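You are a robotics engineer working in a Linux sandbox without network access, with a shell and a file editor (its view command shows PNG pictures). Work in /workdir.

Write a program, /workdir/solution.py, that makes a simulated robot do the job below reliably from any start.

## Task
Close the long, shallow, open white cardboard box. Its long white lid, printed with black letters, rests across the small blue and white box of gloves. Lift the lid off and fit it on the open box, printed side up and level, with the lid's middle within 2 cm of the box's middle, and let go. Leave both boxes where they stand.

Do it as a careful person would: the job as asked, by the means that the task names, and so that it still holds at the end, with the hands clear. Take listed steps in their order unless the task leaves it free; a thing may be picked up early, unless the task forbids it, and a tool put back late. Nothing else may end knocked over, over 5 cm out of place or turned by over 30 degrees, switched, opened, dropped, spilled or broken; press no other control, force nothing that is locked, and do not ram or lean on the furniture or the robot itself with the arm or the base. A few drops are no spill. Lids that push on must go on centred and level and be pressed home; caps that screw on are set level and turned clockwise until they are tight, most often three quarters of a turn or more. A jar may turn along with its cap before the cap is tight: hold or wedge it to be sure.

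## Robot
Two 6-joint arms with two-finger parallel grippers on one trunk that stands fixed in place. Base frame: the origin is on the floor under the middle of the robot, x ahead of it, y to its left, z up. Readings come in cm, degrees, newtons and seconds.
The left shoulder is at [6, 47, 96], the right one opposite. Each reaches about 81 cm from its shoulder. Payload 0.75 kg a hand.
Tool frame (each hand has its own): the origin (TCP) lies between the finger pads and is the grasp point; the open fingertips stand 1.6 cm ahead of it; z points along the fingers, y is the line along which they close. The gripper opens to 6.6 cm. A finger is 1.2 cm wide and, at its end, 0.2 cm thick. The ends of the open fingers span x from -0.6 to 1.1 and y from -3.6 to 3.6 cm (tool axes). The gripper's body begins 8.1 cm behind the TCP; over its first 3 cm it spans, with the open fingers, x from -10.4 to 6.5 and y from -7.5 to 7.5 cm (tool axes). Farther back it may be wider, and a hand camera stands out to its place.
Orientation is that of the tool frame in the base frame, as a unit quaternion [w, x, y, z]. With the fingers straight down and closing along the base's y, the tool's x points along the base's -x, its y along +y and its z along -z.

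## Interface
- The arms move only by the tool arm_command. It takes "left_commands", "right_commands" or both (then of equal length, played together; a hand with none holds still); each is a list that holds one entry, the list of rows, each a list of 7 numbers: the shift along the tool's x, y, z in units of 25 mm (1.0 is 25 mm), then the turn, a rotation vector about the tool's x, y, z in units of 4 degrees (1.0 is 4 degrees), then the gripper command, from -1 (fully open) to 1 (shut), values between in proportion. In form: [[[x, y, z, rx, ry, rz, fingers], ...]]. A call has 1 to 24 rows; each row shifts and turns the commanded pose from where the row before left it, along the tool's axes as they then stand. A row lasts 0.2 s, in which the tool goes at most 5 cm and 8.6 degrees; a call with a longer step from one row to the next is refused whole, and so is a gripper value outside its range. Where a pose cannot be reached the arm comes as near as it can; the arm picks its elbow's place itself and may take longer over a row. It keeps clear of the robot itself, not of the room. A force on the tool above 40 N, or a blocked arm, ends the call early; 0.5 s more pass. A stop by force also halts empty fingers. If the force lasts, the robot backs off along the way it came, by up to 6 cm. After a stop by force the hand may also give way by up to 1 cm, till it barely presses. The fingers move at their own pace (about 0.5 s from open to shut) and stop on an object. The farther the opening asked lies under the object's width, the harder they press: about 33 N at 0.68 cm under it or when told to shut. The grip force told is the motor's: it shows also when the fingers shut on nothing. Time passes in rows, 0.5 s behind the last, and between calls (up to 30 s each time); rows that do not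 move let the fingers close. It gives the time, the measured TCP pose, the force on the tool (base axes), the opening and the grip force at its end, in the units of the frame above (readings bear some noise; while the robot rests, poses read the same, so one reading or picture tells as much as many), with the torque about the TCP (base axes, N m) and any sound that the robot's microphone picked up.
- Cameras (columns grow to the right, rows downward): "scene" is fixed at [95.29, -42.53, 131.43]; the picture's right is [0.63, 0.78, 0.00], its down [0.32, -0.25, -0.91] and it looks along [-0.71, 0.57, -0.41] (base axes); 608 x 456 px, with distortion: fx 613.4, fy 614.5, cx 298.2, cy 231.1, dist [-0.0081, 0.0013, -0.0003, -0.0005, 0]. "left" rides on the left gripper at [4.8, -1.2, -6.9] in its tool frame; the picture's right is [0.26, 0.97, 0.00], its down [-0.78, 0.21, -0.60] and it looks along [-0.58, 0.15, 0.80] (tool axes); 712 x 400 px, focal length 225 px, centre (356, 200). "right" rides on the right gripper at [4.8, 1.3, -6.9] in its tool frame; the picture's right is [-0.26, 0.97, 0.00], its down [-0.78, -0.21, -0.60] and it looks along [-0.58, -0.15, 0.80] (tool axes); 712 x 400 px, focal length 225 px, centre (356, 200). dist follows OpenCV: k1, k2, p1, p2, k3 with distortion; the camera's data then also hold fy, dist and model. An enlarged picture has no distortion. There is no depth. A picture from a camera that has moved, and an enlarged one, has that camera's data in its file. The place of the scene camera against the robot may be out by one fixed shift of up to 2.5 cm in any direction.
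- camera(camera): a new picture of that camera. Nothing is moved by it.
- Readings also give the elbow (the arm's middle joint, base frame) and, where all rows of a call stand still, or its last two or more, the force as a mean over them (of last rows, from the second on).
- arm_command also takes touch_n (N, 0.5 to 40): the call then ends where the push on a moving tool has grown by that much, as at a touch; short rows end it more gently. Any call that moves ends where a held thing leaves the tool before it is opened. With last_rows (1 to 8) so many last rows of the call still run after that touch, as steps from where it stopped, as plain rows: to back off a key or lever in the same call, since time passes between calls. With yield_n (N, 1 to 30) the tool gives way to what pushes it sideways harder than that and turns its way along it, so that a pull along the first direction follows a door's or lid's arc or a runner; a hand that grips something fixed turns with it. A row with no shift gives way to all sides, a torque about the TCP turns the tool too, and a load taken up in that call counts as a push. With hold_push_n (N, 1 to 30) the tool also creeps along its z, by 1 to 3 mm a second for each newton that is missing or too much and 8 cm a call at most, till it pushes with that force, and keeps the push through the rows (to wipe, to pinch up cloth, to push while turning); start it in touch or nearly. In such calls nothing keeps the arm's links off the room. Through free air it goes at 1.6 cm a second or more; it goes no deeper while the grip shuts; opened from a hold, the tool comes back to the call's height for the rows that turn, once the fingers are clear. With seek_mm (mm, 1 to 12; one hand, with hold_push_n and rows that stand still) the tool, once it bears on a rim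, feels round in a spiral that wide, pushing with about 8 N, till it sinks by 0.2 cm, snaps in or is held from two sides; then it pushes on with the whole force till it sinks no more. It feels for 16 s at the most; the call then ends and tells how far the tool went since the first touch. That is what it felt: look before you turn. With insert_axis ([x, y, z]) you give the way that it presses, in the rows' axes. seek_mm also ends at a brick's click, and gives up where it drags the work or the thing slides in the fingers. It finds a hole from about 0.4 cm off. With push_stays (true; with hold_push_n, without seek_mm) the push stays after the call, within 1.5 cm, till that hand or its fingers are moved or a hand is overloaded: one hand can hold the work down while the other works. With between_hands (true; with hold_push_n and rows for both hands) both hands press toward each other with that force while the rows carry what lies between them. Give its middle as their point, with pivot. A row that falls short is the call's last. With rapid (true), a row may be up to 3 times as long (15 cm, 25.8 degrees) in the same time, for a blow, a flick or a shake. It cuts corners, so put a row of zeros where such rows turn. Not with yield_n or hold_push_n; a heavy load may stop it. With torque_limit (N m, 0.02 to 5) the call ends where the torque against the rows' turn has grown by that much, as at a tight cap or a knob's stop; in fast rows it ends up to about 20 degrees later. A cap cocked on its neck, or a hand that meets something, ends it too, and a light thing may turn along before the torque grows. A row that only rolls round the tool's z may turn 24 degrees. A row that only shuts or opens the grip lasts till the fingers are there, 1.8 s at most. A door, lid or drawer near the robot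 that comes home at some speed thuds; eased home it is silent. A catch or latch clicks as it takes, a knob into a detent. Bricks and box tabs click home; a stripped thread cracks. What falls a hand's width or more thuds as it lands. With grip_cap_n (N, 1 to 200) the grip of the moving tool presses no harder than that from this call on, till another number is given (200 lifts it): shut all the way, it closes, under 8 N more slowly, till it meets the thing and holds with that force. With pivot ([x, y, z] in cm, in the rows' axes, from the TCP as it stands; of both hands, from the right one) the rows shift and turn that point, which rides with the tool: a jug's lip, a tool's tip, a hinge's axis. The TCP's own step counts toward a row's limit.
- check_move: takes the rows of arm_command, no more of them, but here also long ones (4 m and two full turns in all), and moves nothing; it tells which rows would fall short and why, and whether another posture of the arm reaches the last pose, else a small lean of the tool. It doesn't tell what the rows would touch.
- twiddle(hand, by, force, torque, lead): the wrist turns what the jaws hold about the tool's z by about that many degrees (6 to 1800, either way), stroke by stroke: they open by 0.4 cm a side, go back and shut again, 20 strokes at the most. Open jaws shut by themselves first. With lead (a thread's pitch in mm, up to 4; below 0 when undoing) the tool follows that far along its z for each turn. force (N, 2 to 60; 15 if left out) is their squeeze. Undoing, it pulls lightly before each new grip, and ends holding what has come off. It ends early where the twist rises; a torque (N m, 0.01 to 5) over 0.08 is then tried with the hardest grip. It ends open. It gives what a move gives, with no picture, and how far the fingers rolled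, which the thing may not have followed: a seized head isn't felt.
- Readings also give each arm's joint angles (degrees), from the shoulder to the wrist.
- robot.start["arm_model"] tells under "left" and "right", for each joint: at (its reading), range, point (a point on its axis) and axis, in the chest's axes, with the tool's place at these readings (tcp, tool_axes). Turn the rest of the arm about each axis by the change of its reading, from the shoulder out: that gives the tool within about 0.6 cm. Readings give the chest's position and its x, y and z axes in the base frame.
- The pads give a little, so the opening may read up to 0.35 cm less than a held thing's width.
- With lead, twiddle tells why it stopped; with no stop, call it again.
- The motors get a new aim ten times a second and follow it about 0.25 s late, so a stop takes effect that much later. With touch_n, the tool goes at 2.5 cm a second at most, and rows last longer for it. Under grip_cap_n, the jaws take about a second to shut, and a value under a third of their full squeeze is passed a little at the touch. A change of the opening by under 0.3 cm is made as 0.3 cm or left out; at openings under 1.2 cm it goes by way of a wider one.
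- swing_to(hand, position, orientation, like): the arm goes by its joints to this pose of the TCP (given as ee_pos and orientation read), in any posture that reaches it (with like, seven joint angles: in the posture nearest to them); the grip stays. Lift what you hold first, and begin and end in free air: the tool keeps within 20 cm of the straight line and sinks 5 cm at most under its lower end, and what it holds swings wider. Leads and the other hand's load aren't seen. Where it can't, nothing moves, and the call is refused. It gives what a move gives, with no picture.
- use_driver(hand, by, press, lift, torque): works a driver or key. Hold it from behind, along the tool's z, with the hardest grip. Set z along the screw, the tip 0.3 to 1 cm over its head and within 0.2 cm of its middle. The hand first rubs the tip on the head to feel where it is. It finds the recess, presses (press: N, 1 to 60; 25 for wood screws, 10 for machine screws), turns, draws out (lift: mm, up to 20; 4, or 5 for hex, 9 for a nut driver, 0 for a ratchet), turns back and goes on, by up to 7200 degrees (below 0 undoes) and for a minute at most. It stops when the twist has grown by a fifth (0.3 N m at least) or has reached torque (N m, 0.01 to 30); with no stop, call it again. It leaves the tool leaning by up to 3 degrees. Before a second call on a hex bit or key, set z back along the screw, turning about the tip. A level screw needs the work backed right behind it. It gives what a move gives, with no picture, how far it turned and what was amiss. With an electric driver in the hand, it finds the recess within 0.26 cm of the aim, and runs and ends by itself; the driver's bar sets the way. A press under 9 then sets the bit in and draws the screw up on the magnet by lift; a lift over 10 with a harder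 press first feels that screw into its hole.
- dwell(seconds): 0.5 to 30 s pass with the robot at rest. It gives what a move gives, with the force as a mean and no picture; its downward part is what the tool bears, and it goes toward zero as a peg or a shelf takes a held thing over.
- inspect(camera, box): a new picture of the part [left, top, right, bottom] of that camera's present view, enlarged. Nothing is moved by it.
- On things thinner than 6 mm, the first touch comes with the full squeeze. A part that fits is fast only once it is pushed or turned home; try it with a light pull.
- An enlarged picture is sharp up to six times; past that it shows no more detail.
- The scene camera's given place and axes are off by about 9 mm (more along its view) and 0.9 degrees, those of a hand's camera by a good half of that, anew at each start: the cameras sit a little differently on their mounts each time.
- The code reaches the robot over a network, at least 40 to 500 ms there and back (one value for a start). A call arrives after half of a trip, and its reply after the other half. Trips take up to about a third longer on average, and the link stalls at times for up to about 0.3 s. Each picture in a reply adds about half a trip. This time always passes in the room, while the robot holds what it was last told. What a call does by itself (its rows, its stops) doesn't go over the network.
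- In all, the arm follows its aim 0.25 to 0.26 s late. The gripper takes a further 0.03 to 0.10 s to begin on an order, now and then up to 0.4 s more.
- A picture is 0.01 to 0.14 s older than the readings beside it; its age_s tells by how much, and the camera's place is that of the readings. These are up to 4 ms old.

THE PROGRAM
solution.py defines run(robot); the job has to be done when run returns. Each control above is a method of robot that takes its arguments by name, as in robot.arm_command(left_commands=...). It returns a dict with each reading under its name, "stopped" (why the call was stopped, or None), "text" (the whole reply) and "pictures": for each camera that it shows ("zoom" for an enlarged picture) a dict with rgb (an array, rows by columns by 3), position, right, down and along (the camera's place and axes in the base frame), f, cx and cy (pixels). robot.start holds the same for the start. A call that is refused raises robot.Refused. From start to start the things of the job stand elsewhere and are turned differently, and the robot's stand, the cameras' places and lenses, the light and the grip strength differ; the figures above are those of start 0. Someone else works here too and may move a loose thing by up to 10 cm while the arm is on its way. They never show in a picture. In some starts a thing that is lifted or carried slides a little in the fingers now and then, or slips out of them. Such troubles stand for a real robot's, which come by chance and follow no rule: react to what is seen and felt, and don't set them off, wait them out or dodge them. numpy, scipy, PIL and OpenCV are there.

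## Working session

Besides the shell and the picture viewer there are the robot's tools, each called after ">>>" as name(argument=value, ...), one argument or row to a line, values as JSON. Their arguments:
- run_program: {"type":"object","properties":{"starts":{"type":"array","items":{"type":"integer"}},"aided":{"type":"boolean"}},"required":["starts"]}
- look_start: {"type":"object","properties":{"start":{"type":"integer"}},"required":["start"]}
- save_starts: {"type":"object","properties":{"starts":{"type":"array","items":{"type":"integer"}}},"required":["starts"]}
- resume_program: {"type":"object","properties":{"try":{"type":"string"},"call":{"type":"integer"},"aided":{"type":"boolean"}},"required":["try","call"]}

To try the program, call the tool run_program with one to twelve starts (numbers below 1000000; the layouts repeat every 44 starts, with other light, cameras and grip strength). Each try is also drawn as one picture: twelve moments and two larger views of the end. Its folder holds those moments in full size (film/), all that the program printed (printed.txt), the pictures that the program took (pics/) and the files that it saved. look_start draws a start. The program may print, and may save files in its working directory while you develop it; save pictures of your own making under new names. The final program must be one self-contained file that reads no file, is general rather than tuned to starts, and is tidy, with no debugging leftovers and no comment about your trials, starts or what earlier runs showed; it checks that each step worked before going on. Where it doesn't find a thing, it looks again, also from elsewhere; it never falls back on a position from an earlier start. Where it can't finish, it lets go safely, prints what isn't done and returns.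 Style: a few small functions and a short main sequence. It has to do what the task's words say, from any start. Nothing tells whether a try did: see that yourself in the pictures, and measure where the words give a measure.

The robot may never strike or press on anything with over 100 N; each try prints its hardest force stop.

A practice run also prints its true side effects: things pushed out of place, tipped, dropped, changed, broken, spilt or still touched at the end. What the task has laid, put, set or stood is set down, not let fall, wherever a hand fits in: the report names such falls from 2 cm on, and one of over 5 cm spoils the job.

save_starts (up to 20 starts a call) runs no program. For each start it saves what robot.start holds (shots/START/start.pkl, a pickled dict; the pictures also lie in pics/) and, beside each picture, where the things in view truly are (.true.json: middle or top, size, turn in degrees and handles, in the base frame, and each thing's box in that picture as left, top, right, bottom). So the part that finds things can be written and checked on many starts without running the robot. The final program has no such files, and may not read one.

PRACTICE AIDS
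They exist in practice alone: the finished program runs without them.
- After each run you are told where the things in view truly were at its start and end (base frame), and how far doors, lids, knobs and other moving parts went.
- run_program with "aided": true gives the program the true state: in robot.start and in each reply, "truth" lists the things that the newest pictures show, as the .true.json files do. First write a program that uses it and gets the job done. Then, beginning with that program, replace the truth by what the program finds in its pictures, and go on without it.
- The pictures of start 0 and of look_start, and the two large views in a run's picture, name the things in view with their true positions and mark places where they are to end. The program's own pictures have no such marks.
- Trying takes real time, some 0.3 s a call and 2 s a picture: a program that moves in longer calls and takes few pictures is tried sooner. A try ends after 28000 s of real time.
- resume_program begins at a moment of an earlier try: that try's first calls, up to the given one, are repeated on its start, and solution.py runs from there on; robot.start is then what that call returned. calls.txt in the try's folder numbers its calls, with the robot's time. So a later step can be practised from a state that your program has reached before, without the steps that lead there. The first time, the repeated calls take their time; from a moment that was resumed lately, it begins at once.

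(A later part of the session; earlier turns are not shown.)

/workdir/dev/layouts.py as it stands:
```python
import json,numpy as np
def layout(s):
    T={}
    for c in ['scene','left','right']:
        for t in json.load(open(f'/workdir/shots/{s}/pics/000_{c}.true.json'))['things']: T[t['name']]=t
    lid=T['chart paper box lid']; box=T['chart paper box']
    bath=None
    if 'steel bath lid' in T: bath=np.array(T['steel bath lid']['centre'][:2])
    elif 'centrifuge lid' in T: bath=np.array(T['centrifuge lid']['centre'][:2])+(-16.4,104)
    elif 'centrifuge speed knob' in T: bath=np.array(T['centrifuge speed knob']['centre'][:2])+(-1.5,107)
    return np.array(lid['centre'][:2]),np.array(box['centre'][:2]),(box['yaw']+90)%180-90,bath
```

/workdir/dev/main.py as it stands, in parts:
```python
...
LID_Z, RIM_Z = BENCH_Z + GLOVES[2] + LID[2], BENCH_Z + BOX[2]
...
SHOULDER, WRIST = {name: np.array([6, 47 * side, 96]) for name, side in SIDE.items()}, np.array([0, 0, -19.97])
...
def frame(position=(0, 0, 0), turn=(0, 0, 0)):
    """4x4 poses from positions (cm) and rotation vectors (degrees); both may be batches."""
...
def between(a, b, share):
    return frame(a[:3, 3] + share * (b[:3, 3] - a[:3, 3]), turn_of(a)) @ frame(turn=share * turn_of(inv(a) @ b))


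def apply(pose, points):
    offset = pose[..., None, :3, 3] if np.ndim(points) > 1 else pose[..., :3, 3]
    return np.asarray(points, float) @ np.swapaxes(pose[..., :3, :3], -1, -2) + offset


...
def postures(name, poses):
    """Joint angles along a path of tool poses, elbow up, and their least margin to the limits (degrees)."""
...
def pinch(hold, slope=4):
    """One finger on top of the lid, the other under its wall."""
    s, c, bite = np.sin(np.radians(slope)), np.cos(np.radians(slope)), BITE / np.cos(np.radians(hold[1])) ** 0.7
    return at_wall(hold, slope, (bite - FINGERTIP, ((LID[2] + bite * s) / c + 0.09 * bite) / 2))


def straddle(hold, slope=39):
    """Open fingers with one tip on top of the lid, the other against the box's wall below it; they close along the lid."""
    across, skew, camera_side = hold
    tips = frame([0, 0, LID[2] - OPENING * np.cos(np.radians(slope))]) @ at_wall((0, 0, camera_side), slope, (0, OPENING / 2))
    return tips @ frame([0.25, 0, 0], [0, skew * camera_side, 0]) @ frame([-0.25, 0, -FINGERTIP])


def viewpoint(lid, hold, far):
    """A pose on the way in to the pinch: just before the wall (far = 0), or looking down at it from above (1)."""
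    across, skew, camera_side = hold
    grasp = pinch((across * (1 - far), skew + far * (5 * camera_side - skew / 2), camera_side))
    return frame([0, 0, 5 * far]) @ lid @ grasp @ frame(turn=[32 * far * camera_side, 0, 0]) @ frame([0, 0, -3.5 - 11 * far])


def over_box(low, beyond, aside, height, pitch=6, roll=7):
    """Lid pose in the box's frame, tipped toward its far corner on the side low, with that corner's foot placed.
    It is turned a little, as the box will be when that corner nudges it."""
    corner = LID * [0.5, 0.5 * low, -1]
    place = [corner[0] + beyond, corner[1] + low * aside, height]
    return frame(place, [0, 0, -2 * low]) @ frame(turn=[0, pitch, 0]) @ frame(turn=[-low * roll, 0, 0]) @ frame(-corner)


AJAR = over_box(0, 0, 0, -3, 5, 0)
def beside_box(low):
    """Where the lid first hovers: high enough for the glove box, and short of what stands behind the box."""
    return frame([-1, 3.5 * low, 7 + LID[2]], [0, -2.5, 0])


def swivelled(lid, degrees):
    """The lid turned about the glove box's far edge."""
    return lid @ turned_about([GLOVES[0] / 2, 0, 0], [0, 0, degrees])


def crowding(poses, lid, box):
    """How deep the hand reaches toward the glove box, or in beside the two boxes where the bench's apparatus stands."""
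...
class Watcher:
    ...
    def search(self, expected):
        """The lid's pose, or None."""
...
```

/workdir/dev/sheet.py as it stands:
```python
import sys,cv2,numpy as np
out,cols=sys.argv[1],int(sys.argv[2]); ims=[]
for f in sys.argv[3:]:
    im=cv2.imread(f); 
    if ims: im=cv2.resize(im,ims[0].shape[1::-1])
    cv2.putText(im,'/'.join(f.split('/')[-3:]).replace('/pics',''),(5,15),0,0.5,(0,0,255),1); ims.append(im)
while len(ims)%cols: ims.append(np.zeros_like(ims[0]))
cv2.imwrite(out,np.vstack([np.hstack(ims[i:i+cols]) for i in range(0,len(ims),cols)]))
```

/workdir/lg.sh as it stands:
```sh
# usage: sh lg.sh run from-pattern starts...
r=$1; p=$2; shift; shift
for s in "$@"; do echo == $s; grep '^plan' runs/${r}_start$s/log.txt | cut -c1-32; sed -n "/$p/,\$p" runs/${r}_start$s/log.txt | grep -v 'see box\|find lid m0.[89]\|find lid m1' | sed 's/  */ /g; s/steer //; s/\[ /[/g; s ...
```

```bash
cd /workdir; sh lg.sh 048 '^plan' 157 | cut -c1-190 | head -90; echo; grep -B8 -A8 trouble runs/048_start110/log.txt | cut -c1-190 | sed 's/  */ /g'; grep -B2 -h trouble runs/048_start136/log.txt runs/048_start141/log.txt | cut -c1-150
```

```text
== 157
plan left ((0, 0, 1), -35) [45.0
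plan left ((0, 60, 1), 0) [46.27
plan left ((0, 0, 1), -35) [45.08 0.71 99.36] ypr -1.4 0.0 -0.0 [36.99 32.01 92.48] ypr -17.4 0.0 -0.0
5 fingers m0.96 [-0.12 0.03 -0.05] ypr -0.0 -0.1 0.0
8 near m0.83 v0.00 off [0.01 0.07 0.23] ypr -1.4 1.1 0.2
9 near m0.85 v0.00 off [-0.27 0.18 0.01] ypr 0.2 0.4 -0.1
10 near m0.81 v0.00 off [0.09 -0.18 0.] ypr 0.9 -0.6 -0.3
pinched 43.5 [26.72 0.65 98.09] s5 w 3.22 26.0 L[44.0 0.4 98.3] y0 t0 z[96.6 100.0] B[35.8 31.3] y164.0
set back 54.8 [30.94 14.28 98.06] s5 w 3.21 25.6 L[45.3 3.6 98.3] y-35 t1 z[96.5 100.2] B[35.8 31.3] y164.0
left 61.4 [26.49 17.02 115.64] s5 w 6.59 0.1 L[45.4 3.6 98.2] y-35 t0 z[96.6 99.9] B[35.8 31.3] y164.0
plan left ((0, 60, 1), 0) [46.27 4.18 99.36] ypr -36.4 0.0 -0.0 [36.99 32.01 92.48] ypr -17.4 0.0 -0.0
11 fingers m0.95 [-0.12 0. -0.06] ypr 0.0 -0.1 0.2
14 near m0.83 v0.00 off [0.01 -0.12 0.24] ypr 1.1 2.1 -0.8
15 near m0.77 v0.00 off [0.11 0.47 0.02] ypr -2.1 -1.5 0.6
16 near m0.84 v0.00 off [0.5 0.5 -0.05] ypr 1.1 -0.2 -0.1
17 near m0.83 v0.00 off [-0.03 -0.05 0.03] ypr 0.3 -0.9 -0.1
pinched 91.0 [33.07 14.84 98.28] s4 w 3.16 25.6 L[45.4 3.6 98.3] y-34 t1 z[96.6 100.0] B[35.8 31.3] y164.0
18 find box m0.88 sat0.00 [36.34 31.39 92.56] ypr -17.7 -0.3 -0.6 
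19 find box m0.81 sat0.00 [36.32 31.41 92.57] ypr -17.7 -0.4 -0.5 
20 find box m0.86 sat0.00 [36.2 31.36 92.48] ypr -17.7 -0.4 -0.5 
21 find box m0.81 sat0.00 [36.22 31.41 92.52] ypr -17.6 -0.3 -0.6 
lifted 105.0 [33.15 14.64 101.53] s3 w 2.72 25.0 L[45.3 3.8 99.2] y-33 t10 z[94.3 104.2] B[35.8 31.3] y164.0
22 find lid m0.64 sat0.00 [31.58 26.82 100.56] ypr -26.4 2.3 -7.5 off [-2. -0.03 -1.08]
23 find lid m0.14 sat0.00 [33.49 28.55 103.22] ypr -14.1 -4.7 -4.0 off [-0.55 -1.55 -0.7]
 far [-3. -8.14 0.99] near [-2.44 -4.43 6.09] -6.0 8.2 -8.9 gap 9.00 w 2.67 bite 3.4 L[31.8 26.2 98.4] y-22 t12 z[93.2 103.6] B[35.8 31.3] y164.0
 far [-0.73 -2.9 7.41] near [-0.69 -3.32 5.81] 0.7 -2.6 -0.8 gap 0.79 w 2.67 bite 3.3 L[34.2 28.6 101.5] y-16 t3 z[99.0 104.0] B[35.8 31.3] y164.0
 far [0.78 -1.16 4.77] near [0.82 -2.58 5.86] 2.3 1.7 6.8 gap 0.23 w 2.67 bite 3.2 L[36.1 29.1 100.2] y-14 t7 z[97.2 103.2] B[35.8 31.3] y164.0
stands match=0.66 in_view=0.37
 far [1.07 -0.99 3.36] near [1.25 -2.44 6.71] 2.3 5.4 8.0 gap 0.71 w 2.67 bite 3.2 L[36.5 29.1 99.9] y-14 t10 z[95.7 104.2] B[35.8 31.3] y164.0
 far [0.97 -1.24 2.65] near [1.21 -2.49 6.64] 2.0 6.4 7.7 gap 0.24 w 2.67 bite 3.2 L[36.5 29.0 99.5] y-14 t10 z[95.0 104.1] B[35.8 31.3] y164.0
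 far [0.82 -1.2 0.82] near [1.08 -2.32 4.97] 1.8 6.7 6.5 gap 0.58 w 2.66 bite 3.2 L[36.4 29.2 97.8] y-14 t9 z[93.3 102.3] B[35.8 31.3] y164.0
 far [0.79 -1.07 1.06] near [1. -2.2 4.81] 1.8 6.0 6.6 gap 0.29 w 2.66 bite 3.2 L[36.3 29.3 97.8] y-14 t9 z[93.5 102.1] B[35.8 31.3] y164.0
 far [0.36 -0.26 0.64] near [0.58 -1.68 4.33] 2.3 5.9 7.5 gap 0.36 w 2.66 bite 3.2 L[36.1 30.0 97.4] y-14 t10 z[93.0 101.7] B[35.9 31.6] y163.0
 far [0.16 -0.39 0.58] near [0.25 -0.89 2.95] 0.8 3.8 6.5 gap 2.24 w 2.65 bite 3.2 L[35.9 30.4 96.7] y-15 t8 z[93.1 100.3] B[35.9 31.6] y161.0
 far [-0.06 0.34 -0.75] near [0.11 -0.42 2.71] 1.2 5.5 0.9 gap 1.74 w 2.67 bite 3.1 L[36.0 31.2 95.9] y-15 t6 z[92.4 99.4] B[35.8 32.1] y162.0
 far [-0.23 1.04 1.9] near [0.02 -1.62 5.2] 4.3 5.3 6.3 gap 3.45 w 2.67 bite 3.2 L[35.8 30.9 98.5] y-12 t8 z[94.4 102.5] B[35.5 31.9] y165.0
 far [-0.87 -3.13 6.74] near [-0.87 -3.49 6.18] 0.6 -0.9 0.0 gap 1.12 w 2.66 bite 3.3 L[34.0 28.4 101.4] y-16 t1 z[99.5 103.2] B[34.2 28.9] y162.0
36 find box m0.36 sat0.00 [29.98 37.18 94.93] ypr 88.9 0.9 2.5 
37 find box m0.43 sat0.00 [30.2 37.59 96.16] ypr -93.6 6.7 2.2 
38 find box m0.25 sat0.00 [40.77 25.99 96.86] ypr -4.7 -4.0 9.4 
39 find box m0.21 sat0.00 [37.18 31.96 92.31] ypr -20.5 -6.1 3.0 
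set back 152.7 [33.07 14.58 98.05] s4 w 2.52 25.0 L[47.5 12.4 95.1] y-4 t11 z[90.0 100.1] B[45.6 12.5] y176.0
left 159.5 [28.61 12.33 115.59] s5 w 6.59 0.3 L[41.9 13.1 102.6] y3 t39 z[90.0 115.2] B[37.0 12.8] y-177.0
trouble text=the box is not where it was
40 find box m0.53 sat0.00 [38.39 13.36 95.43] ypr -5.0 5.0 -0.6 
41 find box m0.55 sat0.02 [38.3 13.44 95.32] ypr -5.0 5.0 -0.3 
42 find box m0.54 sat0.00 [37.78 13.9 94.73] ypr -5.5 4.5 1.2 
43 find box m0.54 sat0.00 [38.31 13.44 95.37] ypr -5.1 5.0 -0.3 
44 find box m0.48 sat0.00 [37.85 14.43 95.79] ypr -3.8 6.0 2.3 
45 find box m0.40 sat0.00 [37.64 14.39 95.44] ypr -4.8 4.2 -0.6 
46 find box m0.54 sat0.00 [37.75 14.51 95.58] ypr -4.6 4.9 3.0 
47 find box m0.46 sat0.00 [37.83 14.29 96.01] ypr -4.7 4.5 2.3 
48 find box m0.00 sat0.01 
49 find box m0.00 sat0.01 
50 find box m0.50 sat0.00 [46.48 1.1 93.76] ypr -96.0 -1.7 -2.1 
51 find box m0.48 sat0.00 [46.34 0.65 93.88] ypr -95.8 -0.9 0.3 
52 find box m0.51 sat0.00 [46.46 1.01 93.87] ypr 84.0 2.2 1.8 
53 find box m0.50 sat0.00 [46.33 0.53 93.92] ypr 84.2 1.4 -0.3 
trouble text=the box is nowhere to be seen
54 find box m0.56 sat0.00 [38.4 13.39 95.44] ypr -5.1 5.0 -0.5 
55 find box m0.55 sat0.00 [38.32 13.44 95.35] ypr -5.0 5.1 -0.4 
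56 find box m0.55 sat0.00 [38.28 13.31 95.54] ypr -5.8 4.3 -0.3 
57 find box m0.54 sat0.00 [37.54 13.39 95.63] ypr -4.7 5.6 -0.7 
58 find box m0.42 sat0.00 [36.98 14.67 94.93] ypr -4.6 -0.8 -0.4 
59 find box m0.55 sat0.00 [37.75 14.58 95.52] ypr -4.7 4.7 3.1 
60 find box m0.42 sat0.00 [37.59 14.49 95.35] ypr -4.9 3.6 -0.4 
61 find box m0.00 sat0.00 
62 find box m0.00 sat0.03 
63 find box m0.53 sat0.00 [46.43 1.19 93.71] ypr 84.1 1.6 0.2 
64 find box m0.50 sat0.00 [46.3 0.55 93.96] ypr 84.3 1.4 -0.1 
65 find box m0.50 sat0.00 [46.46 1.02 93.89] ypr 83.8 2.2 2.1 
66 find box m0.49 sat0.00 [46.3 0.55 93.89] ypr 84.3 1.4 -0.9 
trouble text=the box is nowhere to be seen
67 find box m0.54 sat0.02 [38.36 13.4 95.42] ypr -5.1 4.9 -0.5 
68 find box m0.54 sat0.00 [38.32 13.44 95.36] ypr -5.1 5.0 -0.3 
69 find box m0.55 sat0.00 [37.76 13.89 94.78] ypr -5.5 4.4 1.1 
70 find box m0.58 sat0.00 [37.53 13.39 95.61] ypr -4.7 5.6 -0.7 
71 find box m0.49 sat0.00 [37.83 14.47 95.72] ypr -4.1 5.6 2.6 
72 find box m0.00 sat0.00 
73 find box m0.54 sat0.00 [37.74 14.55 95.55] ypr -4.8 4.6 3.3 
74 find box m0.42 sat0.00 [37.13 14.05 95.81] ypr -8.9 -1.4 10.2 
75 find box m0.59 sat0.00 [36.9 15.46 95.51] ypr -2.5 5.9 -3.8 
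76 find box m0.57 sat0.00 [36.9 15.47 95.54] ypr -2.5 5.8 -4.1 
77 find box m0.00 sat0.00 
78 find box m0.50 sat0.00 [49.19 2.43 90.92] ypr -95.3 3.0 -5.4 
79 find box m0.45 sat0.00 [49.04 1.72 92.06] ypr 84.7 -1.0 5.4 
80 find box m0.51 sat0.00 [46.86 0.94 93.83] ypr -95.6 -0.5 -10.0 
81 find box m0.49 sat0.00 [46.29 0.53 93.99] ypr -95.6 -1.5 0.2 
trouble text=the box is nowhere to be seen

end [-0.1 1.1 1.74] ypr 5.0 4.7 -0.4 L[47.4 15.0 93.4] y-21 t5 z[90.2 96.6] B[47.2 15.0] y-21.0
squarest hold=(0, 0, 1) margin=22.712712163734068
38 find lid m0.89 sat0.00 [47.5 9.64 99.55] ypr -28.2 -0.5 6.4 off [1.71 1.34 2.5 ]
39 find lid m0.62 sat0.00 [ 46.39 11.5 101.63] ypr -22.7 -2.3 13.6 off [-1.73 -0.19 1.6 ]
39 near m0.69 v0.00 off [-1.23 0.72 -2.06] ypr -1.8 1.3 1.5
before 217.1 [31.55 19.12 96.3 ] s38 w 6.59 0.0 L[47.5 14.9 93.4] y-21 t5 z[90.2 96.6] B[47.3 14.9] y-21.0
touch 218.8 [31.52 19.26 95.58] s38 w 6.59 0.1 L[47.5 14.9 93.4] y-21 t5 z[90.2 96.6] B[47.3 14.9] y-21.0
closed 221.6 [31.5 19.36 95.38] s38 w 4.42 7.2 L[48.0 14.8 92.8] y-21 t3 z[90.2 95.4] B[47.9 14.7] y-21.0
trouble text=stopped in row 9 (left hand): the held thing left the tool; the commanded pose is now the measured one
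40 find lid m0.66 sat0.00 [45.92 14.3 95.32] ypr -18.5 -0.5 -3.8 off [-0.36 -1.06 -1.36]
41 find lid m0.95 sat0.01 [47.51 15.06 93.55] ypr -18.3 -0.2 -0.5 off [ 1.04 0.2 -2.93]
end [0.61 1.26 0.26] ypr 4.8 -0.2 -0.5 L[48.2 14.8 91.9] y-21 t0 z[90.2 93.5] B[48.1 14.7] y-21.0
left 69.6 [ 24.93   7.03 116.03] s6 w 6.59 0.0 L[43.0 -4.7 98.2] y-20 t0 z[96.6 99.9] B[39.0 19.4] y-22.0
plan left ((0, 30, 1), 0) [ 45.4   -5.74 100.24] ypr -20.4 0.0 -0.0 [40.15 19.41 93.08] ypr -23.0 0.0 -0.0
trouble text=it found no way there; nothing moved
--
4 find lid m0.95 sat0.02 [ 50.3  -13.45  98.94] ypr -0.7 1.2 -0.9 
plan left ((0, -45, -1), -35) [ 51.   -12.91  99.6 ] ypr -0.7 0.0 -0.0 [55.2  21.88 93.04] ypr -31.9 0.0 -0.0
trouble text=it found no way there; nothing moved
```

View /workdir/runs/048_start157/film.png

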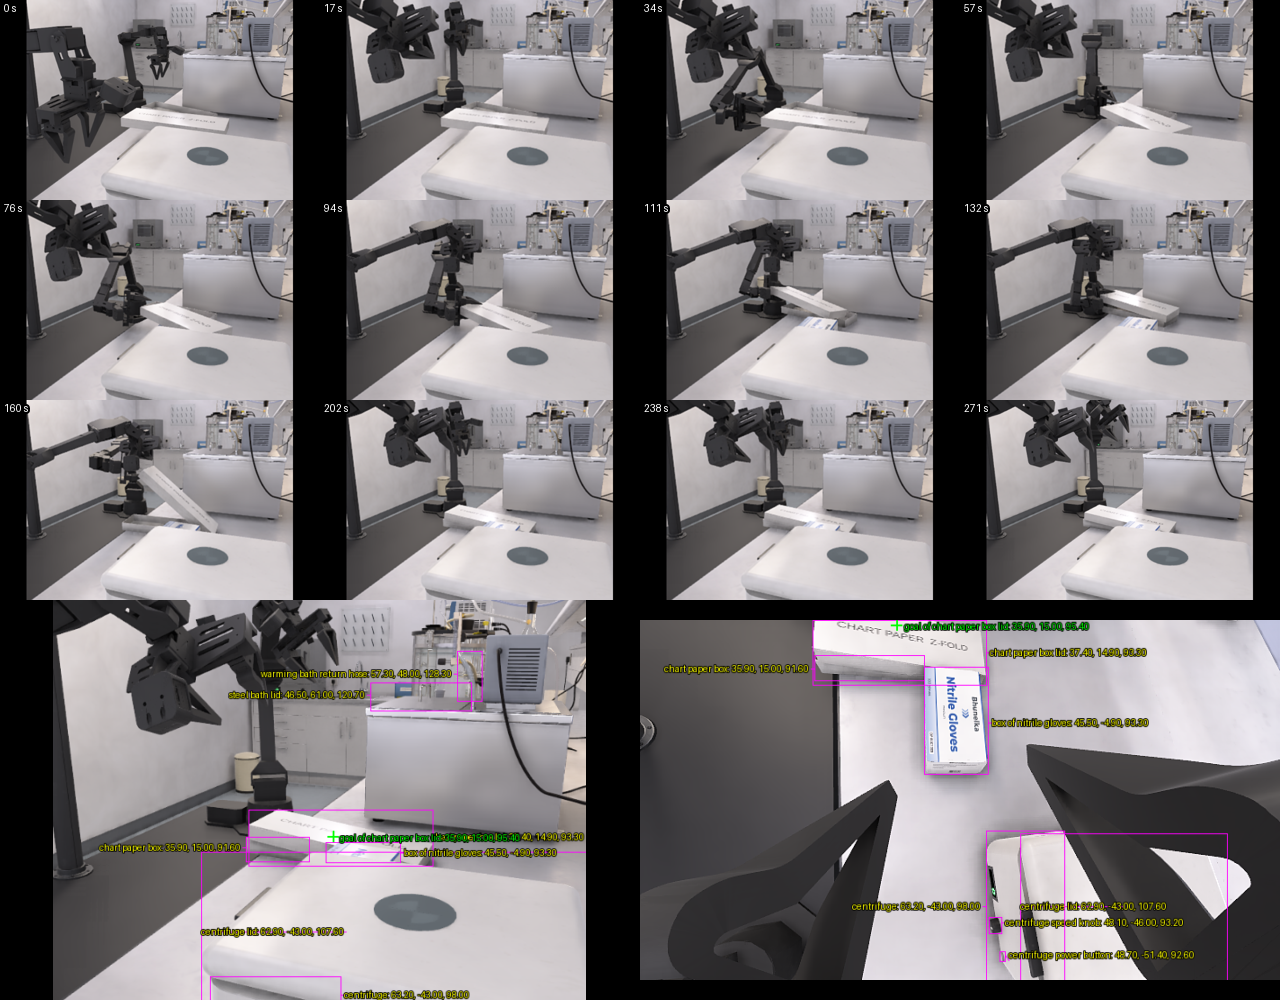

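```bash
cd /workdir; python3 - <<'E'
import glob,re
for l in sorted(glob.glob('/workdir/runs/04[4-8]_*/log.txt')):
    plan=None;pw=None;o=[]
    L=open(l).read().split('\n')
    for i,line in enumerate(L):
        if line.startswith('plan'): plan=re.match(r'plan (\w)\w+ \(\((.*?)\)',line).groups()
        if line.startswith('pinched'): pw=re.search(r'w ([\d.]+) ([\d.]+)',line).groups()
        if line.startswith('lifted'):
            w=re.search(r'w ([\d.]+)',line)[1]; t=re.search(r' t(\d+)',line)[1]
            st=[re.search(r'gap ([\d.]+) w ([\d.]+) bite ([-\d.]+)',x).groups() for x in L[i:] if 'steer' in x]
            ends=sum(x.startswith('end') for x in L)
            if st: o.append(f"{l.split('/')[3]} {plan[0]} {plan[1]:10s} F{pw[1]} w {pw[0]} {w} min {min(float(s[1]) for s in st)} t{t} gap0 {st[0][0]} bite {st[-1][2]} n{len(st)} e{ends}")
    for x in o: print(x)
E
```

```text
044_start26 l 0, 15, 1   F22.8 w 3.41 3.13 min 3.12 t2 gap0 3.09 bite -0.1 n8 e3
044_start27 l 0, -15, -1 F33.0 w 3.24 3.16 min 3.13 t3 gap0 1.97 bite 3.2 n8 e2
044_start28 l 0, 30, 1   F25.1 w 3.28 3.28 min 3.28 t3 gap0 4.43 bite 2.4 n9 e2
044_start29 r 0, 30, 1   F19.4 w 3.18 3.18 min 3.15 t1 gap0 2.53 bite 1.8 n11 e5
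044_start30 l 0, 0, 1    F22.7 w 3.22 3.16 min 3.13 t1 gap0 1.86 bite 2.6 n7 e2
044_start45 r 0, 30, 1   F33.6 w 3.24 3.2 min 3.02 t4 gap0 2.83 bite 1.8 n22 e7
044_start46 l 0, 15, 1   F22.9 w 3.29 3.29 min 3.25 t4 gap0 2.44 bite 2.6 n9 e2
044_start48 l 0, 30, 1   F33.0 w 3.14 3.14 min 3.12 t2 gap0 3.32 bite 0.7 n9 e3
044_start50 r 0, 0, -1   F28.4 w 3.2 3.17 min 3.15 t3 gap0 1.93 bite 1.8 n9 e2
044_start51 l 0, -15, -1 F33.6 w 3.17 3.15 min 3.1 t2 gap0 4.88 bite 1.3 n8 e2
044_start57 l 0, 15, 1   F32.7 w 3.15 3.1 min 3.08 t1 gap0 1.95 bite 2.9 n8 e2
045_start45 l 0, -30, -1 F32.9 w 3.24 3.17 min 3.17 t2 gap0 4.94 bite 1.7 n9 e2
045_start47 l 0, -45, -1 F24.9 w 3.22 3.19 min 3.14 t3 gap0 2.07 bite 1.3 n10 e2
045_start52 l 0, -30, -1 F32.7 w 3.22 3.19 min 3.14 t4 gap0 4.24 bite 3.1 n9 e2
045_start55 r 0, 30, 1   F30.8 w 3.2 3.2 min 3.12 t3 gap0 1.60 bite 2.6 n8 e2
045_start61 l 0, 0, 1    F21.1 w 3.33 3.22 min 3.18 t1 gap0 3.48 bite 2.6 n10 e2
045_start62 r 0, -45, -1 F28.7 w 3.16 3.16 min 3.08 t3 gap0 1.77 bite 2.1 n12 e3
045_start65 l 0, 0, -1   F29.0 w 3.22 3.22 min 3.2 t4 gap0 2.90 bite 2.4 n10 e2
045_start67 l 0, 0, -1   F20.9 w 3.16 3.13 min 3.1 t2 gap0 4.85 bite -0.1 n10 e2
045_start69 l 0, 60, 1   F19.9 w 3.2 3.16 min 3.16 t3 gap0 0.74 bite 2.2 n8 e2
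045_start72 l -3, 15, 1  F24.0 w 3.22 3.18 min 3.18 t4 gap0 4.61 bite 2.4 n22 e2
045_start73 l 0, 0, 1    F25.1 w 3.2 3.2 min 3.2 t4 gap0 4.52 bite 2.6 n10 e2
045_start75 l 0, 15, 1   F24.9 w 3.17 3.17 min 3.13 t3 gap0 2.71 bite 1.5 n10 e2
046_start100 l 0, 15, 1   F24.7 w 3.17 3.15 min 3.15 t3 gap0 2.28 bite 3.0 n8 e2
046_start101 l 0, 15, 1   F27.7 w 3.25 3.25 min 3.22 t5 gap0 1.92 bite 2.8 n8 e2
046_start103 l 0, 15, 1   F31.2 w 3.25 3.22 min 3.09 t4 gap0 5.97 bite 0.7 n9 e2
046_start88 l 0, -15, -1 F24.6 w 3.2 3.18 min 3.13 t3 gap0 5.97 bite 3.5 n10 e2
046_start90 l -3, 15, 1  F32.7 w 3.19 3.13 min 3.1 t0 gap0 3.88 bite 2.9 n9 e2
046_start92 l 0, 30, 1   F32.8 w 3.21 3.15 min 3.12 t1 gap0 2.91 bite 0.7 n9 e2
046_start93 l 0, 15, 1   F21.7 w 3.19 3.19 min 3.16 t4 gap0 3.96 bite 3.2 n8 e2
046_start94 r 0, 15, 1   F30.7 w 3.19 3.17 min 3.08 t2 gap0 5.01 bite 2.1 n9 e2
046_start95 l 0, -15, -1 F33.0 w 3.16 3.16 min 3.12 t1 gap0 3.68 bite 1.6 n8 e2
047_start102 l 0, 15, 1   F33.0 w 3.13 3.13 min 3.13 t1 gap0 3.31 bite 0.6 n9 e2
047_start104 l 0, 15, 1   F22.9 w 3.21 3.15 min 3.15 t1 gap0 3.60 bite 1.1 n8 e2
047_start107 l -3, 30, 1  F29.8 w 3.22 3.2 min 3.15 t3 gap0 2.05 bite 1.2 n10 e2
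047_start108 l 0, 30, 1   F26.3 w 3.19 3.17 min 3.15 t3 gap0 1.97 bite 2.7 n9 e2
047_start112 l 0, -15, -1 F33.3 w 3.21 3.18 min 3.12 t2 gap0 1.68 bite 1.7 n8 e2
047_start114 l 0, 15, 1   F33.1 w 3.24 3.22 min 3.1 t4 gap0 3.17 bite -0.3 n9 e2
047_start115 l 0, -15, -1 F32.1 w 3.21 3.13 min 3.08 t1 gap0 2.61 bite 3.1 n9 e2
047_start118 l 0, 0, 1    F22.0 w 3.2 3.12 min 3.12 t0 gap0 2.20 bite 3.0 n8 e2
047_start92 l 0, 30, 1   F32.6 w 3.18 3.15 min 3.06 t3 gap0 1.88 bite 0.6 n8 e2
047_start97 l -3, 45, 1  F32.7 w 3.19 3.18 min 3.16 t3 gap0 5.31 bite 2.9 n8 e2
047_start98 l 0, 15, 1   F21.4 w 3.22 3.13 min 3.11 t1 gap0 2.42 bite 3.5 n8 e2
048_start104 l 0, 15, 1   F22.8 w 3.24 3.15 min 3.09 t1 gap0 3.18 bite 0.9 n9 e2
048_start107 l -3, 30, 1  F30.2 w 3.15 3.15 min 3.15 t2 gap0 1.24 bite 1.2 n9 e2
048_start110 l 0, 15, 1   F29.1 w 3.07 3.07 min 3.04 t2 gap0 12.46 bite 2.6 n9 e3
048_start132 l 0, -15, -1 F26.8 w 3.16 3.16 min 3.12 t1 gap0 6.72 bite 2.7 n10 e2
048_start134 l -3, 15, 1  F32.8 w 3.16 3.1 min 3.07 t2 gap0 3.31 bite 3.7 n11 e2
048_start136 l 3, 30, 1   F32.6 w 3.21 3.21 min 3.19 t5 gap0 4.86 bite -0.1 n8 e2
048_start141 l -3, 45, 1  F32.9 w 3.15 3.14 min 3.11 t1 gap0 6.55 bite 3.0 n9 e2
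048_start147 l 0, 15, -1  F23.0 w 3.19 3.16 min 3.14 t1 gap0 5.93 bite 0.5 n10 e2
048_start150 r 0, -45, -1 F33.1 w 3.15 3.1 min 3.06 t1 gap0 2.21 bite 2.1 n10 e2
048_start157 l 0, 60, 1   F25.6 w 3.16 2.72 min 2.65 t10 gap0 9.00 bite 3.3 n12 e0
048_start160 l -3, 15, 1  F32.6 w 3.15 3.12 min 3.12 t1 gap0 3.08 bite 2.4 n21 e2
```

```bash
cd /workdir; for r in 048_start110 048_start132 048_start141 046_start103 046_start88 048_start147; do grep -m1 steer runs/$r/log.txt | sed 's/  */ /g'; done; sh lg.sh 048 lifted 160 | cut -c1-170 | head -16; sed -n '/^plan/,/^lifted/p' runs/048_start110/log.txt | tail -22 | cut -c1-150
```

```text
 steer far [-3.49 7.27 4.4 ] near [-2.42 -1.27 5.85] 13.8 2.3 -7.9 gap 12.46 w 3.04 bite 2.4 L[46.0 18.1 100.0] y-12 t8 z[96.7 103.3] B[47.2 14.0] y-26.0
 steer far [-2.66 -9.68 9.51] near [-2.36 -5.47 7.61] -6.8 -3.0 -6.1 gap 6.72 w 3.16 bite 2.9 L[43.5 11.8 103.4] y3 t7 z[100.1 106.7] B[44.8 19.5] y-170.0
 steer far [-2.62 2.18 5.79] near [-2.48 -1. 5.89] 5.1 0.2 -2.0 gap 6.55 w 3.14 bite 3.0 L[52.8 23.6 100.8] y-26 t2 z[98.8 102.7] B[54.6 21.8] y-31.0
 steer far [-0.55 2.19 5.24] near [-0.43 -0.74 4.69] 4.7 -0.9 -1.8 gap 5.97 w 3.22 bite 0.8 L[53.3 6.9 99.9] y-14 t2 z[97.7 102.0] B[53.6 6.0] y-18.0
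 steer far [-2.95 -7.66 9.68] near [-2.8 -5.16 7.64] -4.0 -3.3 -5.8 gap 5.97 w 3.16 bite 3.4 L[42.9 12.9 103.5] y6 t7 z[100.2 106.9] B[44.8 19.5] y-170.0
 steer far [-0.04 0.73 3.93] near [ 0.06 -1.65 5.22] 3.8 2.1 -1.5 gap 5.93 w 3.16 bite 0.4 L[53.6 5.6 99.4] y-14 t3 z[96.9 102.0] B[53.6 6.0] y-18.0
== 160
plan right ((0, 30, 1), -35) [ 6
plan left ((-3, 15, 1), 0) [ 65.
lifted 122.7 [50.43 -5.75 100.84] s4 w 3.12 32.6 L[65.6 -15.1 101.6] y-36 t1 z[99.7 103.5] B[62.7 13.4] y-28.0
 far [-1.63 -6.19 8.63] near [-1.61 -5.81 7.34] -0.6 -2.1 1.9 gap 3.08 w 3.12 bite 2.3 L[58.4 8.9 102.9] y-28 t3 z[100.4 105.4] B[62.7 13.4] y-28.0
 far [-0.81 -3.41 7.86] near [-0.77 -3.51 6.21] 0.2 -2.6 0.3 gap 0.13 w 3.12 bite 2.3 L[60.3 10.8 101.9] y-27 t3 z[99.4 104.4] B[62.7 13.4] y-28.0
 far [0.97 -1.2 5.] near [1.01 -2.56 6.05] 2.2 1.7 6.7 gap 0.31 w 3.12 bite 2.3 L[62.6 11.1 100.4] y-25 t7 z[97.6 103.3] B[62.7 13.4] y-28.0
stands match=0.59 in_view=0.43
 far [1.05 -0.83 2.36] near [1.29 -2.3 6.24] 2.4 6.2 7.7 gap 0.65 w 3.12 bite 2.4 L[63.0 11.2 99.2] y-25 t10 z[94.8 103.6] B[62.7 13.4] y-28.0
 far [0.78 -0.96 0.62] near [1.06 -2.25 4.89] 2.1 6.9 6.9 gap 0.68 w 3.12 bite 2.4 L[62.8 11.3 97.6] y-26 t10 z[93.1 102.1] B[62.7 13.4] y-28.0
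 far [0.77 -0.97 1.15] near [0.99 -2.17 4.94] 1.9 6.1 7.1 gap 0.15 w 3.12 bite 2.4 L[62.7 11.4 97.9] y-26 t9 z[93.6 102.2] B[62.7 13.4] y-28.0
 far [0.53 -0.62 0.14] near [0.76 -1.76 3.99] 1.8 6.2 7.0 gap 0.32 w 3.12 bite 2.4 L[62.7 11.8 96.9] y-26 t9 z[92.6 101.2] B[62.7 13.4] y-28.0
 far [-0.12 -0.03 -0.79] near [0.06 -0.8 2.73] 1.2 5.6 7.1 gap 1.00 w 3.12 bite 2.3 L[62.5 12.8 95.8] y-26 t9 z[91.7 100.0] B[62.6 13.5] y-27.0
 far [-0.27 0.13 -0.07] near [-0.14 -0.1 2.97] 0.4 4.9 0.4 gap 2.35 w 3.15 bite 2.3 L[62.6 13.5 96.4] y-27 t5 z[93.2 99.5] B[62.5 13.7] y-27.0
 far [0.21 -0.13 3.61] near [0.3 -1.71 5.52] 2.5 3.1 5.9 gap 1.39 w 3.17 bite 2.4 L[62.4 12.3 99.5] y-25 t6 z[96.2 102.7] B[62.5 13.7] y-27.0
 far [-0.89 -3.75 6.96] near [-0.87 -3.52 5.77] -0.4 -1.9 0.4 gap 0.91 w 3.15 bite 2.3 L[60.1 10.7 101.3] y-28 t2 z[99.0 103.5] B[62.5 13.7] y-27.0
7 find lid m0.92 sat0.01 [ 57.6  -13.93  99.6 ] ypr -0.2 -0.6 -3.4 off [ 0.55 -0.33  0.17]
8 near m0.82 v0.00 off [ 0.23 -0.27  0.22] ypr 0.0 0.9 0.2
9 near m0.74 v0.00 off [-0.    0.23  0.06] ypr -2.8 -0.1 -0.8
pinched 48.8 [ 40.1  -14.36  98.02] s6 w 3.26 29.7 L[56.8 -13.0 98.3] y0 t1 z[96.4 100.3] B[47.2 14.0] y-26.0
set back 60.3 [45.05 -1.   97.25] s3 w 3.2 28.5 L[58.2 -11.0 98.6] y-39 t3 z[95.8 101.3] B[47.2 14.0] y-26.0
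left 66.6 [ 39.74  -0.1  116.  ] s4 w 6.59 0.0 L[58.3 -11.0 98.2] y-39 t0 z[96.6 99.9] B[47.2 14.0] y-26.0
plan left ((0, 15, 1), 0) [56.37 -8.18 99.37] ypr -32.0 -0.0 0.0 [46.17 14.3  92.95] ypr -22.9 -0.0 0.0
10 fingers m0.92 [ 0.16 -0.03  0.08] ypr 0.2 -0.2 -0.2
11 find lid m0.14 sat0.00 [56.03 -7.87 98.47] ypr -29.8 2.4 5.6 off [-0.49 -0.43 -0.14]
12 find lid m0.93 sat0.00 [ 57.98 -14.27 103.41] ypr -45.1 -2.7 9.3 off [ 5.21 -0.01  3.22]
13 find lid m0.67 sat0.00 [ 57.24 -15.54 102.68] ypr -44.1 3.4 10.6 off [ 0.27 -1.48  1.43]
13 near m0.63 v0.00 off [-1.22 -2.7  -1.44] ypr -1.7 1.4 0.6
14 near m0.75 v0.00 off [-0.01 -1.27 -0.1 ] ypr -2.4 -1.7 0.6
15 near m0.75 v0.00 off [-0.15  0.11 -0.03] ypr 2.1 0.8 0.2
pinched 97.5 [42.01 -3.58 98.85] s-1 w 3.07 29.1 L[58.3 -11.0 98.3] y-39 t0 z[96.6 99.9] B[47.2 14.0] y-26.0
16 find box m0.71 sat0.00 [47.04 13.62 93.16] ypr -22.8 -1.2 0.1 
17 find box m0.65 sat0.00 [46.93 13.65 93.24] ypr -22.9 -1.6 -0.5 
18 find box m0.71 sat0.01 [47.05 13.46 93.13] ypr -23.4 -1.9 -0.4 
19 find box m0.63 sat0.00 [47.09 13.46 93.17] ypr -23.1 -1.5 -0.6 
20 find box m0.72 sat0.00 [47.1  13.5  93.07] ypr -23.4 -2.0 -0.4 
21 find box m0.64 sat0.01 [47.13 13.47 93.15] ypr -23.1 -1.5 -0.6 
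lifted 113.7 [ 42.17  -3.17 101.81] s-4 w 3.07 29.8 L[58.9 -10.0 101.6] y-37 t2 z[99.5 103.8] B[47.2 14.0] y-26.0
```

```bash
cd /workdir; ls runs/048_start157/*.jpg | sed -n '20,60p' | xargs -n1 basename | tr '\n' ' '; python3 dev/sheet.py /tmp/a.png 3 runs/048_start157/d2[49]_lid.jpg runs/048_start157/d3[2345]_lid.jpg
```

```text
d19_box.jpg d20_box.jpg d21_box.jpg d22_lid.jpg d23_lid.jpg d24_lid.jpg d25_lid.jpg d26_lid.jpg d27_lid.jpg d28_lid.jpg d29_lid.jpg d30_lid.jpg d31_lid.jpg d32_lid.jpg d33_lid.jpg d34_lid.jpg d35_lid.jpg d36_box.jpg d37_box.jpg d38_box.jpg d39_box.jpg d40_box.jpg d41_box.jpg d42_box.jpg d43_box.jpg d44_box.jpg d45_box.jpg d46_box.jpg d47_box.jpg d48_box.jpg d49_box.jpg d50_box.jpg d51_box.jpg d52_box.jpg d53_box.jpg d54_box.jpg d55_box.jpg d56_box.jpg d57_box.jpg d58_box.jpg d59_box.jpg 
```

View /tmp/a.png

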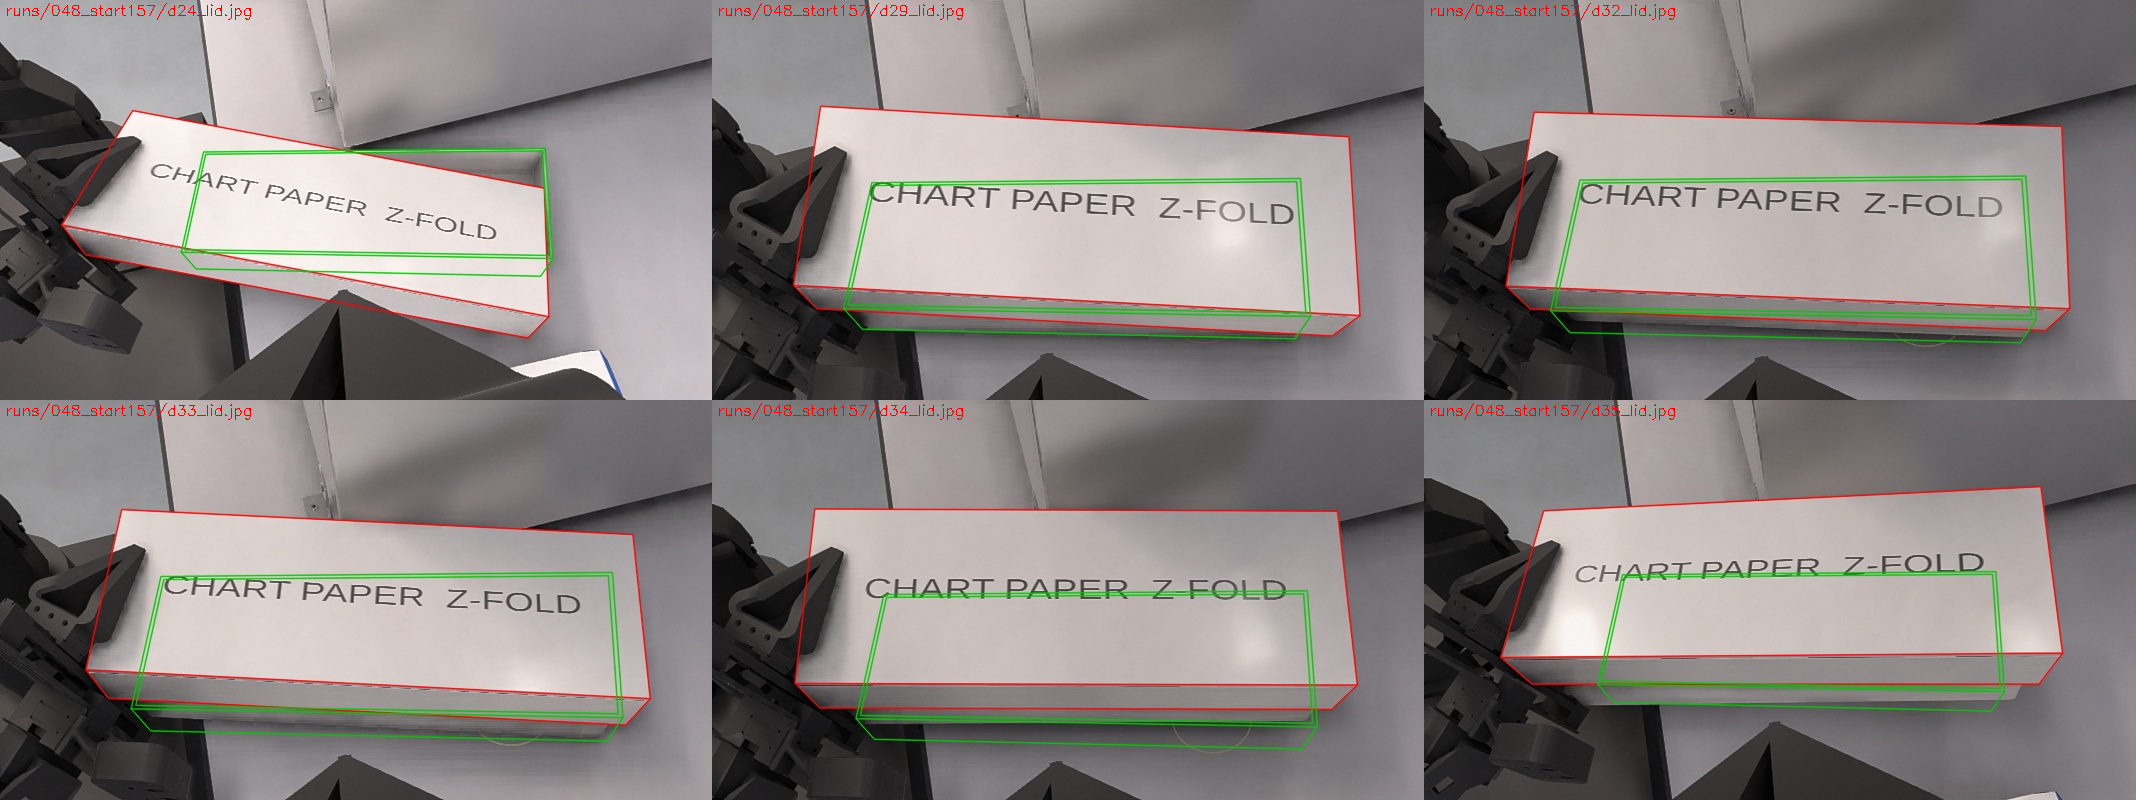

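```bash
cd /workdir; cat > /tmp/t.py <<'E'
import sys
sys.path.insert(0,'/workdir/dev')
from main import *
np.set_printoptions(precision=0,suppress=True,linewidth=200)
box=frame([36.4,31.6,RIM_Z],[0,0,-17]); lid=swivelled(frame([44,.4,LID_Z]),-35); low=-1
for hold in ((0,60,1),(0,45,1),(-3,45,1),(-3,30,1),(0,45,-1)):
    grasp=pinch(hold)
    path=[viewpoint(lid, hold, far) for far in (1, 0.7, 0.4, 0.2, 0)] + [lid @ grasp]
    path += [between(frame([0, 0, 5]) @ lid @ grasp, box @ beside_box(low) @ grasp, i / 4) for i in range(5)]
    path += [box @ over_box(low, 1, 0, -1) @ grasp]
    path += [frame([0, 0, 1]) @ box @ AJAR @ pinch(hold, slope) for slope in (20, 38)]
    path += [viewpoint(box @ AJAR, hold, 0.7), box @ AJAR @ straddle(hold)]
    path.append(path[-1] @ frame([0, 0, -4]))
    j,m=postures('left',path); print(hold,round(m,1),crowding(path,lid,box)); 
    print(np.c_[j,[postures('left',[p])[1] for p in path],np.hypot(*(apply(np.array(path),WRIST)-SHOULDER['left']).T[:2])][[0,5,10,11,13,14,15,16]])
E
python3 /tmp/t.py; python3 - <<'E'
exec(open('/workdir/dev/layouts.py').read())
import numpy as np
for s in range(32):
    l,b,y,bath=layout(s); u=np.array([np.cos(np.radians(y)),np.sin(np.radians(y))]); print(s,l,b,round(y),np.round(b-17.5*u), bath)
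E
```

```text
(0, 60, 1) 10.3 0
[[ 96.  -5.  -0. 100. -54.  92.   8.  34.  33.]
 [ 80.  28.   0. 104. -77.  99.  43.  27.  42.]
 [ 95.   3.  -0. 138. -48. 116.  64.  10.  27.]
 [ 88.   8.   0. 141. -50. 110.  58.  16.  26.]
 [ 76. -20.   0. 144. -40.  88.  40.  28.  20.]
 [114. -16.  -0. 130. -37. 114.  47.  12.  25.]
 [ 84.   5.   0. 138. -42.  97.  24.  29.  27.]
 [ 89.   7.   0. 131. -38. 103.  24.  23.  29.]]
(0, 45, 1) 7.1 0
[[ 96. -12.  -0. 107. -54.  86.   4.  34.  30.]
 [ 82.  21.   0. 116. -86.  88.  47.  38.  37.]
 [105.  -2.  -0. 144. -53. 112.  63.  14.  23.]
 [ 97.   2.  -0. 148. -55. 105.  56.  21.  22.]
 [ 82. -27.   0. 148. -44.  84.  33.  19.  17.]
 [123. -23.  -0. 135. -37. 115.  46.   7.  22.]
 [ 89.  -8.   0. 145. -45.  89.  22.  34.  22.]
 [ 95.  -7.  -0. 139. -40.  96.  22.  30.  25.]]
(-3, 45, 1) 7.8 0
[[ 96. -12.  -0. 107. -54.  86.   4.  34.  30.]
 [ 85.  24.   0. 110. -84.  91.  45.  35.  39.]
 [105.   3.  -0. 138. -53. 113.  62.  13.  26.]
 [ 98.   7.  -0. 142. -54. 106.  56.  20.  25.]
 [ 85. -21.   0. 144. -42.  85.  36.  28.  20.]
 [122. -21.  -0. 133. -38. 114.  46.   8.  23.]
 [ 89.  -8.   0. 145. -45.  89.  22.  34.  22.]
 [ 95.  -7.  -0. 139. -40.  96.  22.  30.  25.]]
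(-3, 30, 1) -2.0 0
[[ 96. -19.  -0. 114. -54.  80.  -1.  34.  26.]
 [ 85.  17.   0. 123. -95.  81.  50.  45.  34.]
 [113.  -2.  -0. 146. -59. 109.  61.  17.  23.]
 [106.  -1.  -0. 150. -60. 100.  54.  24.  21.]
 [ 90. -29.   0. 149. -47.  80.  29.  18.  17.]
 [132. -27.  -0. 138. -38. 115.  45.  -2.  20.]
 [ 92. -22.  -0. 152. -48.  82.  18.  19.  17.]
 [101. -23.  -0. 147. -42.  91.  19.  24.  19.]]
(0, 45, -1) -11.5 0
[[  95.  -22.   -0.  117.  126.  -77.   -4.   28.   24.]
 [  82.   20.    0.  117.   94.  -88.   48.   38.   36.]
 [ 105.   -2.   -0.  145.  128. -112.   63.   14.   23.]
 [  98.    1.   -0.  148.  126. -105.   57.   21.   22.]
 [  82.  -28.    0.  149.  136.  -85.   33.   18.   17.]
 [ 131.  -28.   -0.  139.  143. -116.   46.   -1.   19.]
 [  89.   -9.    0.  145.  135.  -90.   22.   17.   22.]
 [  96.   -8.   -0.  140.  140.  -97.   22.   17.   24.]]
0 [54.  -5.1] [44.8 19.5] 10 [28. 16.] [56.5 56. ]
1 [ 49. -12.] [45.3 19.5] 13 [28. 16.] [51.5 51. ]
2 [54. -9.] [65.2 16.2] -5 [48. 18.] [56.6 71. ]
3 [ 44.3 -13. ] [52.2 20. ] 28 [37. 12.] [51.5 56. ]
4 [44.  -7.9] [39.  19.4] -22 [23. 26.] [46.5 51. ]
5 [ 41. -18.] [40.1 21.8] -1 [23. 22.] [46.5 51. ]
6 [ 49.  -13.7] [44.  12.2] 21 [28.  6.] [51.5 46. ]
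7 [59.2 -3. ] [51.9 26.8] 6 [34. 25.] [51.5 66. ]
8 [49.  -9.8] [44.2 17.5] 8 [27. 15.] [51.5 56. ]
9 [ 50.6 -13. ] [54.6 21.8] -31 [40. 31.] [56.5 56. ]
10 [ 49.  -16.3] [50.3 14.6] -26 [35. 22.] [51.6 56. ]
11 [ 62.3 -13. ] [49.6 11.2] 1 [32. 11.] None
12 [51.4 -8. ] [38.6 23.7] -6 [21. 26.] [46.5 61. ]
13 [49.  -7.2] [50.  17.5] -21 [34. 24.] [51.5 56. ]
14 [39.1 -8. ] [41.3 24.8] -10 [24. 28.] [51.5 61. ]
15 [ 42.1 -18. ] [53.6  6. ] -18 [37. 11.] None
16 [49.  -4.5] [46.9 22.5] -12 [30. 26.] [51.5 56. ]
17 [54.8 -8. ] [64.1 12.4] 6 [47. 11.] None
18 [ 49.  -20.8] [46.  15.5] 80 [43. -2.] [51.5 56. ]
19 [ 63.2 -18. ] [57.3 10.2] -22 [41. 17.] None
20 [49.  -1.2] [56.5 22.1] -8 [39. 25.] [51.5 56. ]
21 [ 49.  -10.3] [60.9 16.4] 11 [44. 13.] [51.5 51. ]
22 [ 56.9 -13. ] [47.2 14. ] -26 [31. 22.] [51.5 56. ]
23 [49.  -8.4] [53.6 18.7] -5 [36. 20.] [51.5 56. ]
24 [54.  -4.8] [49.9 24.4] 13 [33. 20.] [56.5 56. ]
25 [44.   0.4] [35.8 31.3] -16 [19. 36.] [46.5 61. ]
26 [39.2 -8. ] [43.3 19.5] -15 [26. 24.] [51.5 61. ]
27 [54.  -1.8] [49.8 17.6] -2 [32. 18.] None
28 [ 64.9 -18. ] [62.7 13.4] -28 [47. 22.] [56.5 51. ]
29 [54.  -9.7] [58.6 16.2] 2 [41. 16.] [56.5 51. ]
30 [ 34.3 -13. ] [39.5 24.3] 5 [22. 23.] [46.5 56. ]
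31 [44.   6.5] [54.4 31.3] 2 [37. 31.] [46.5 61. ]
```

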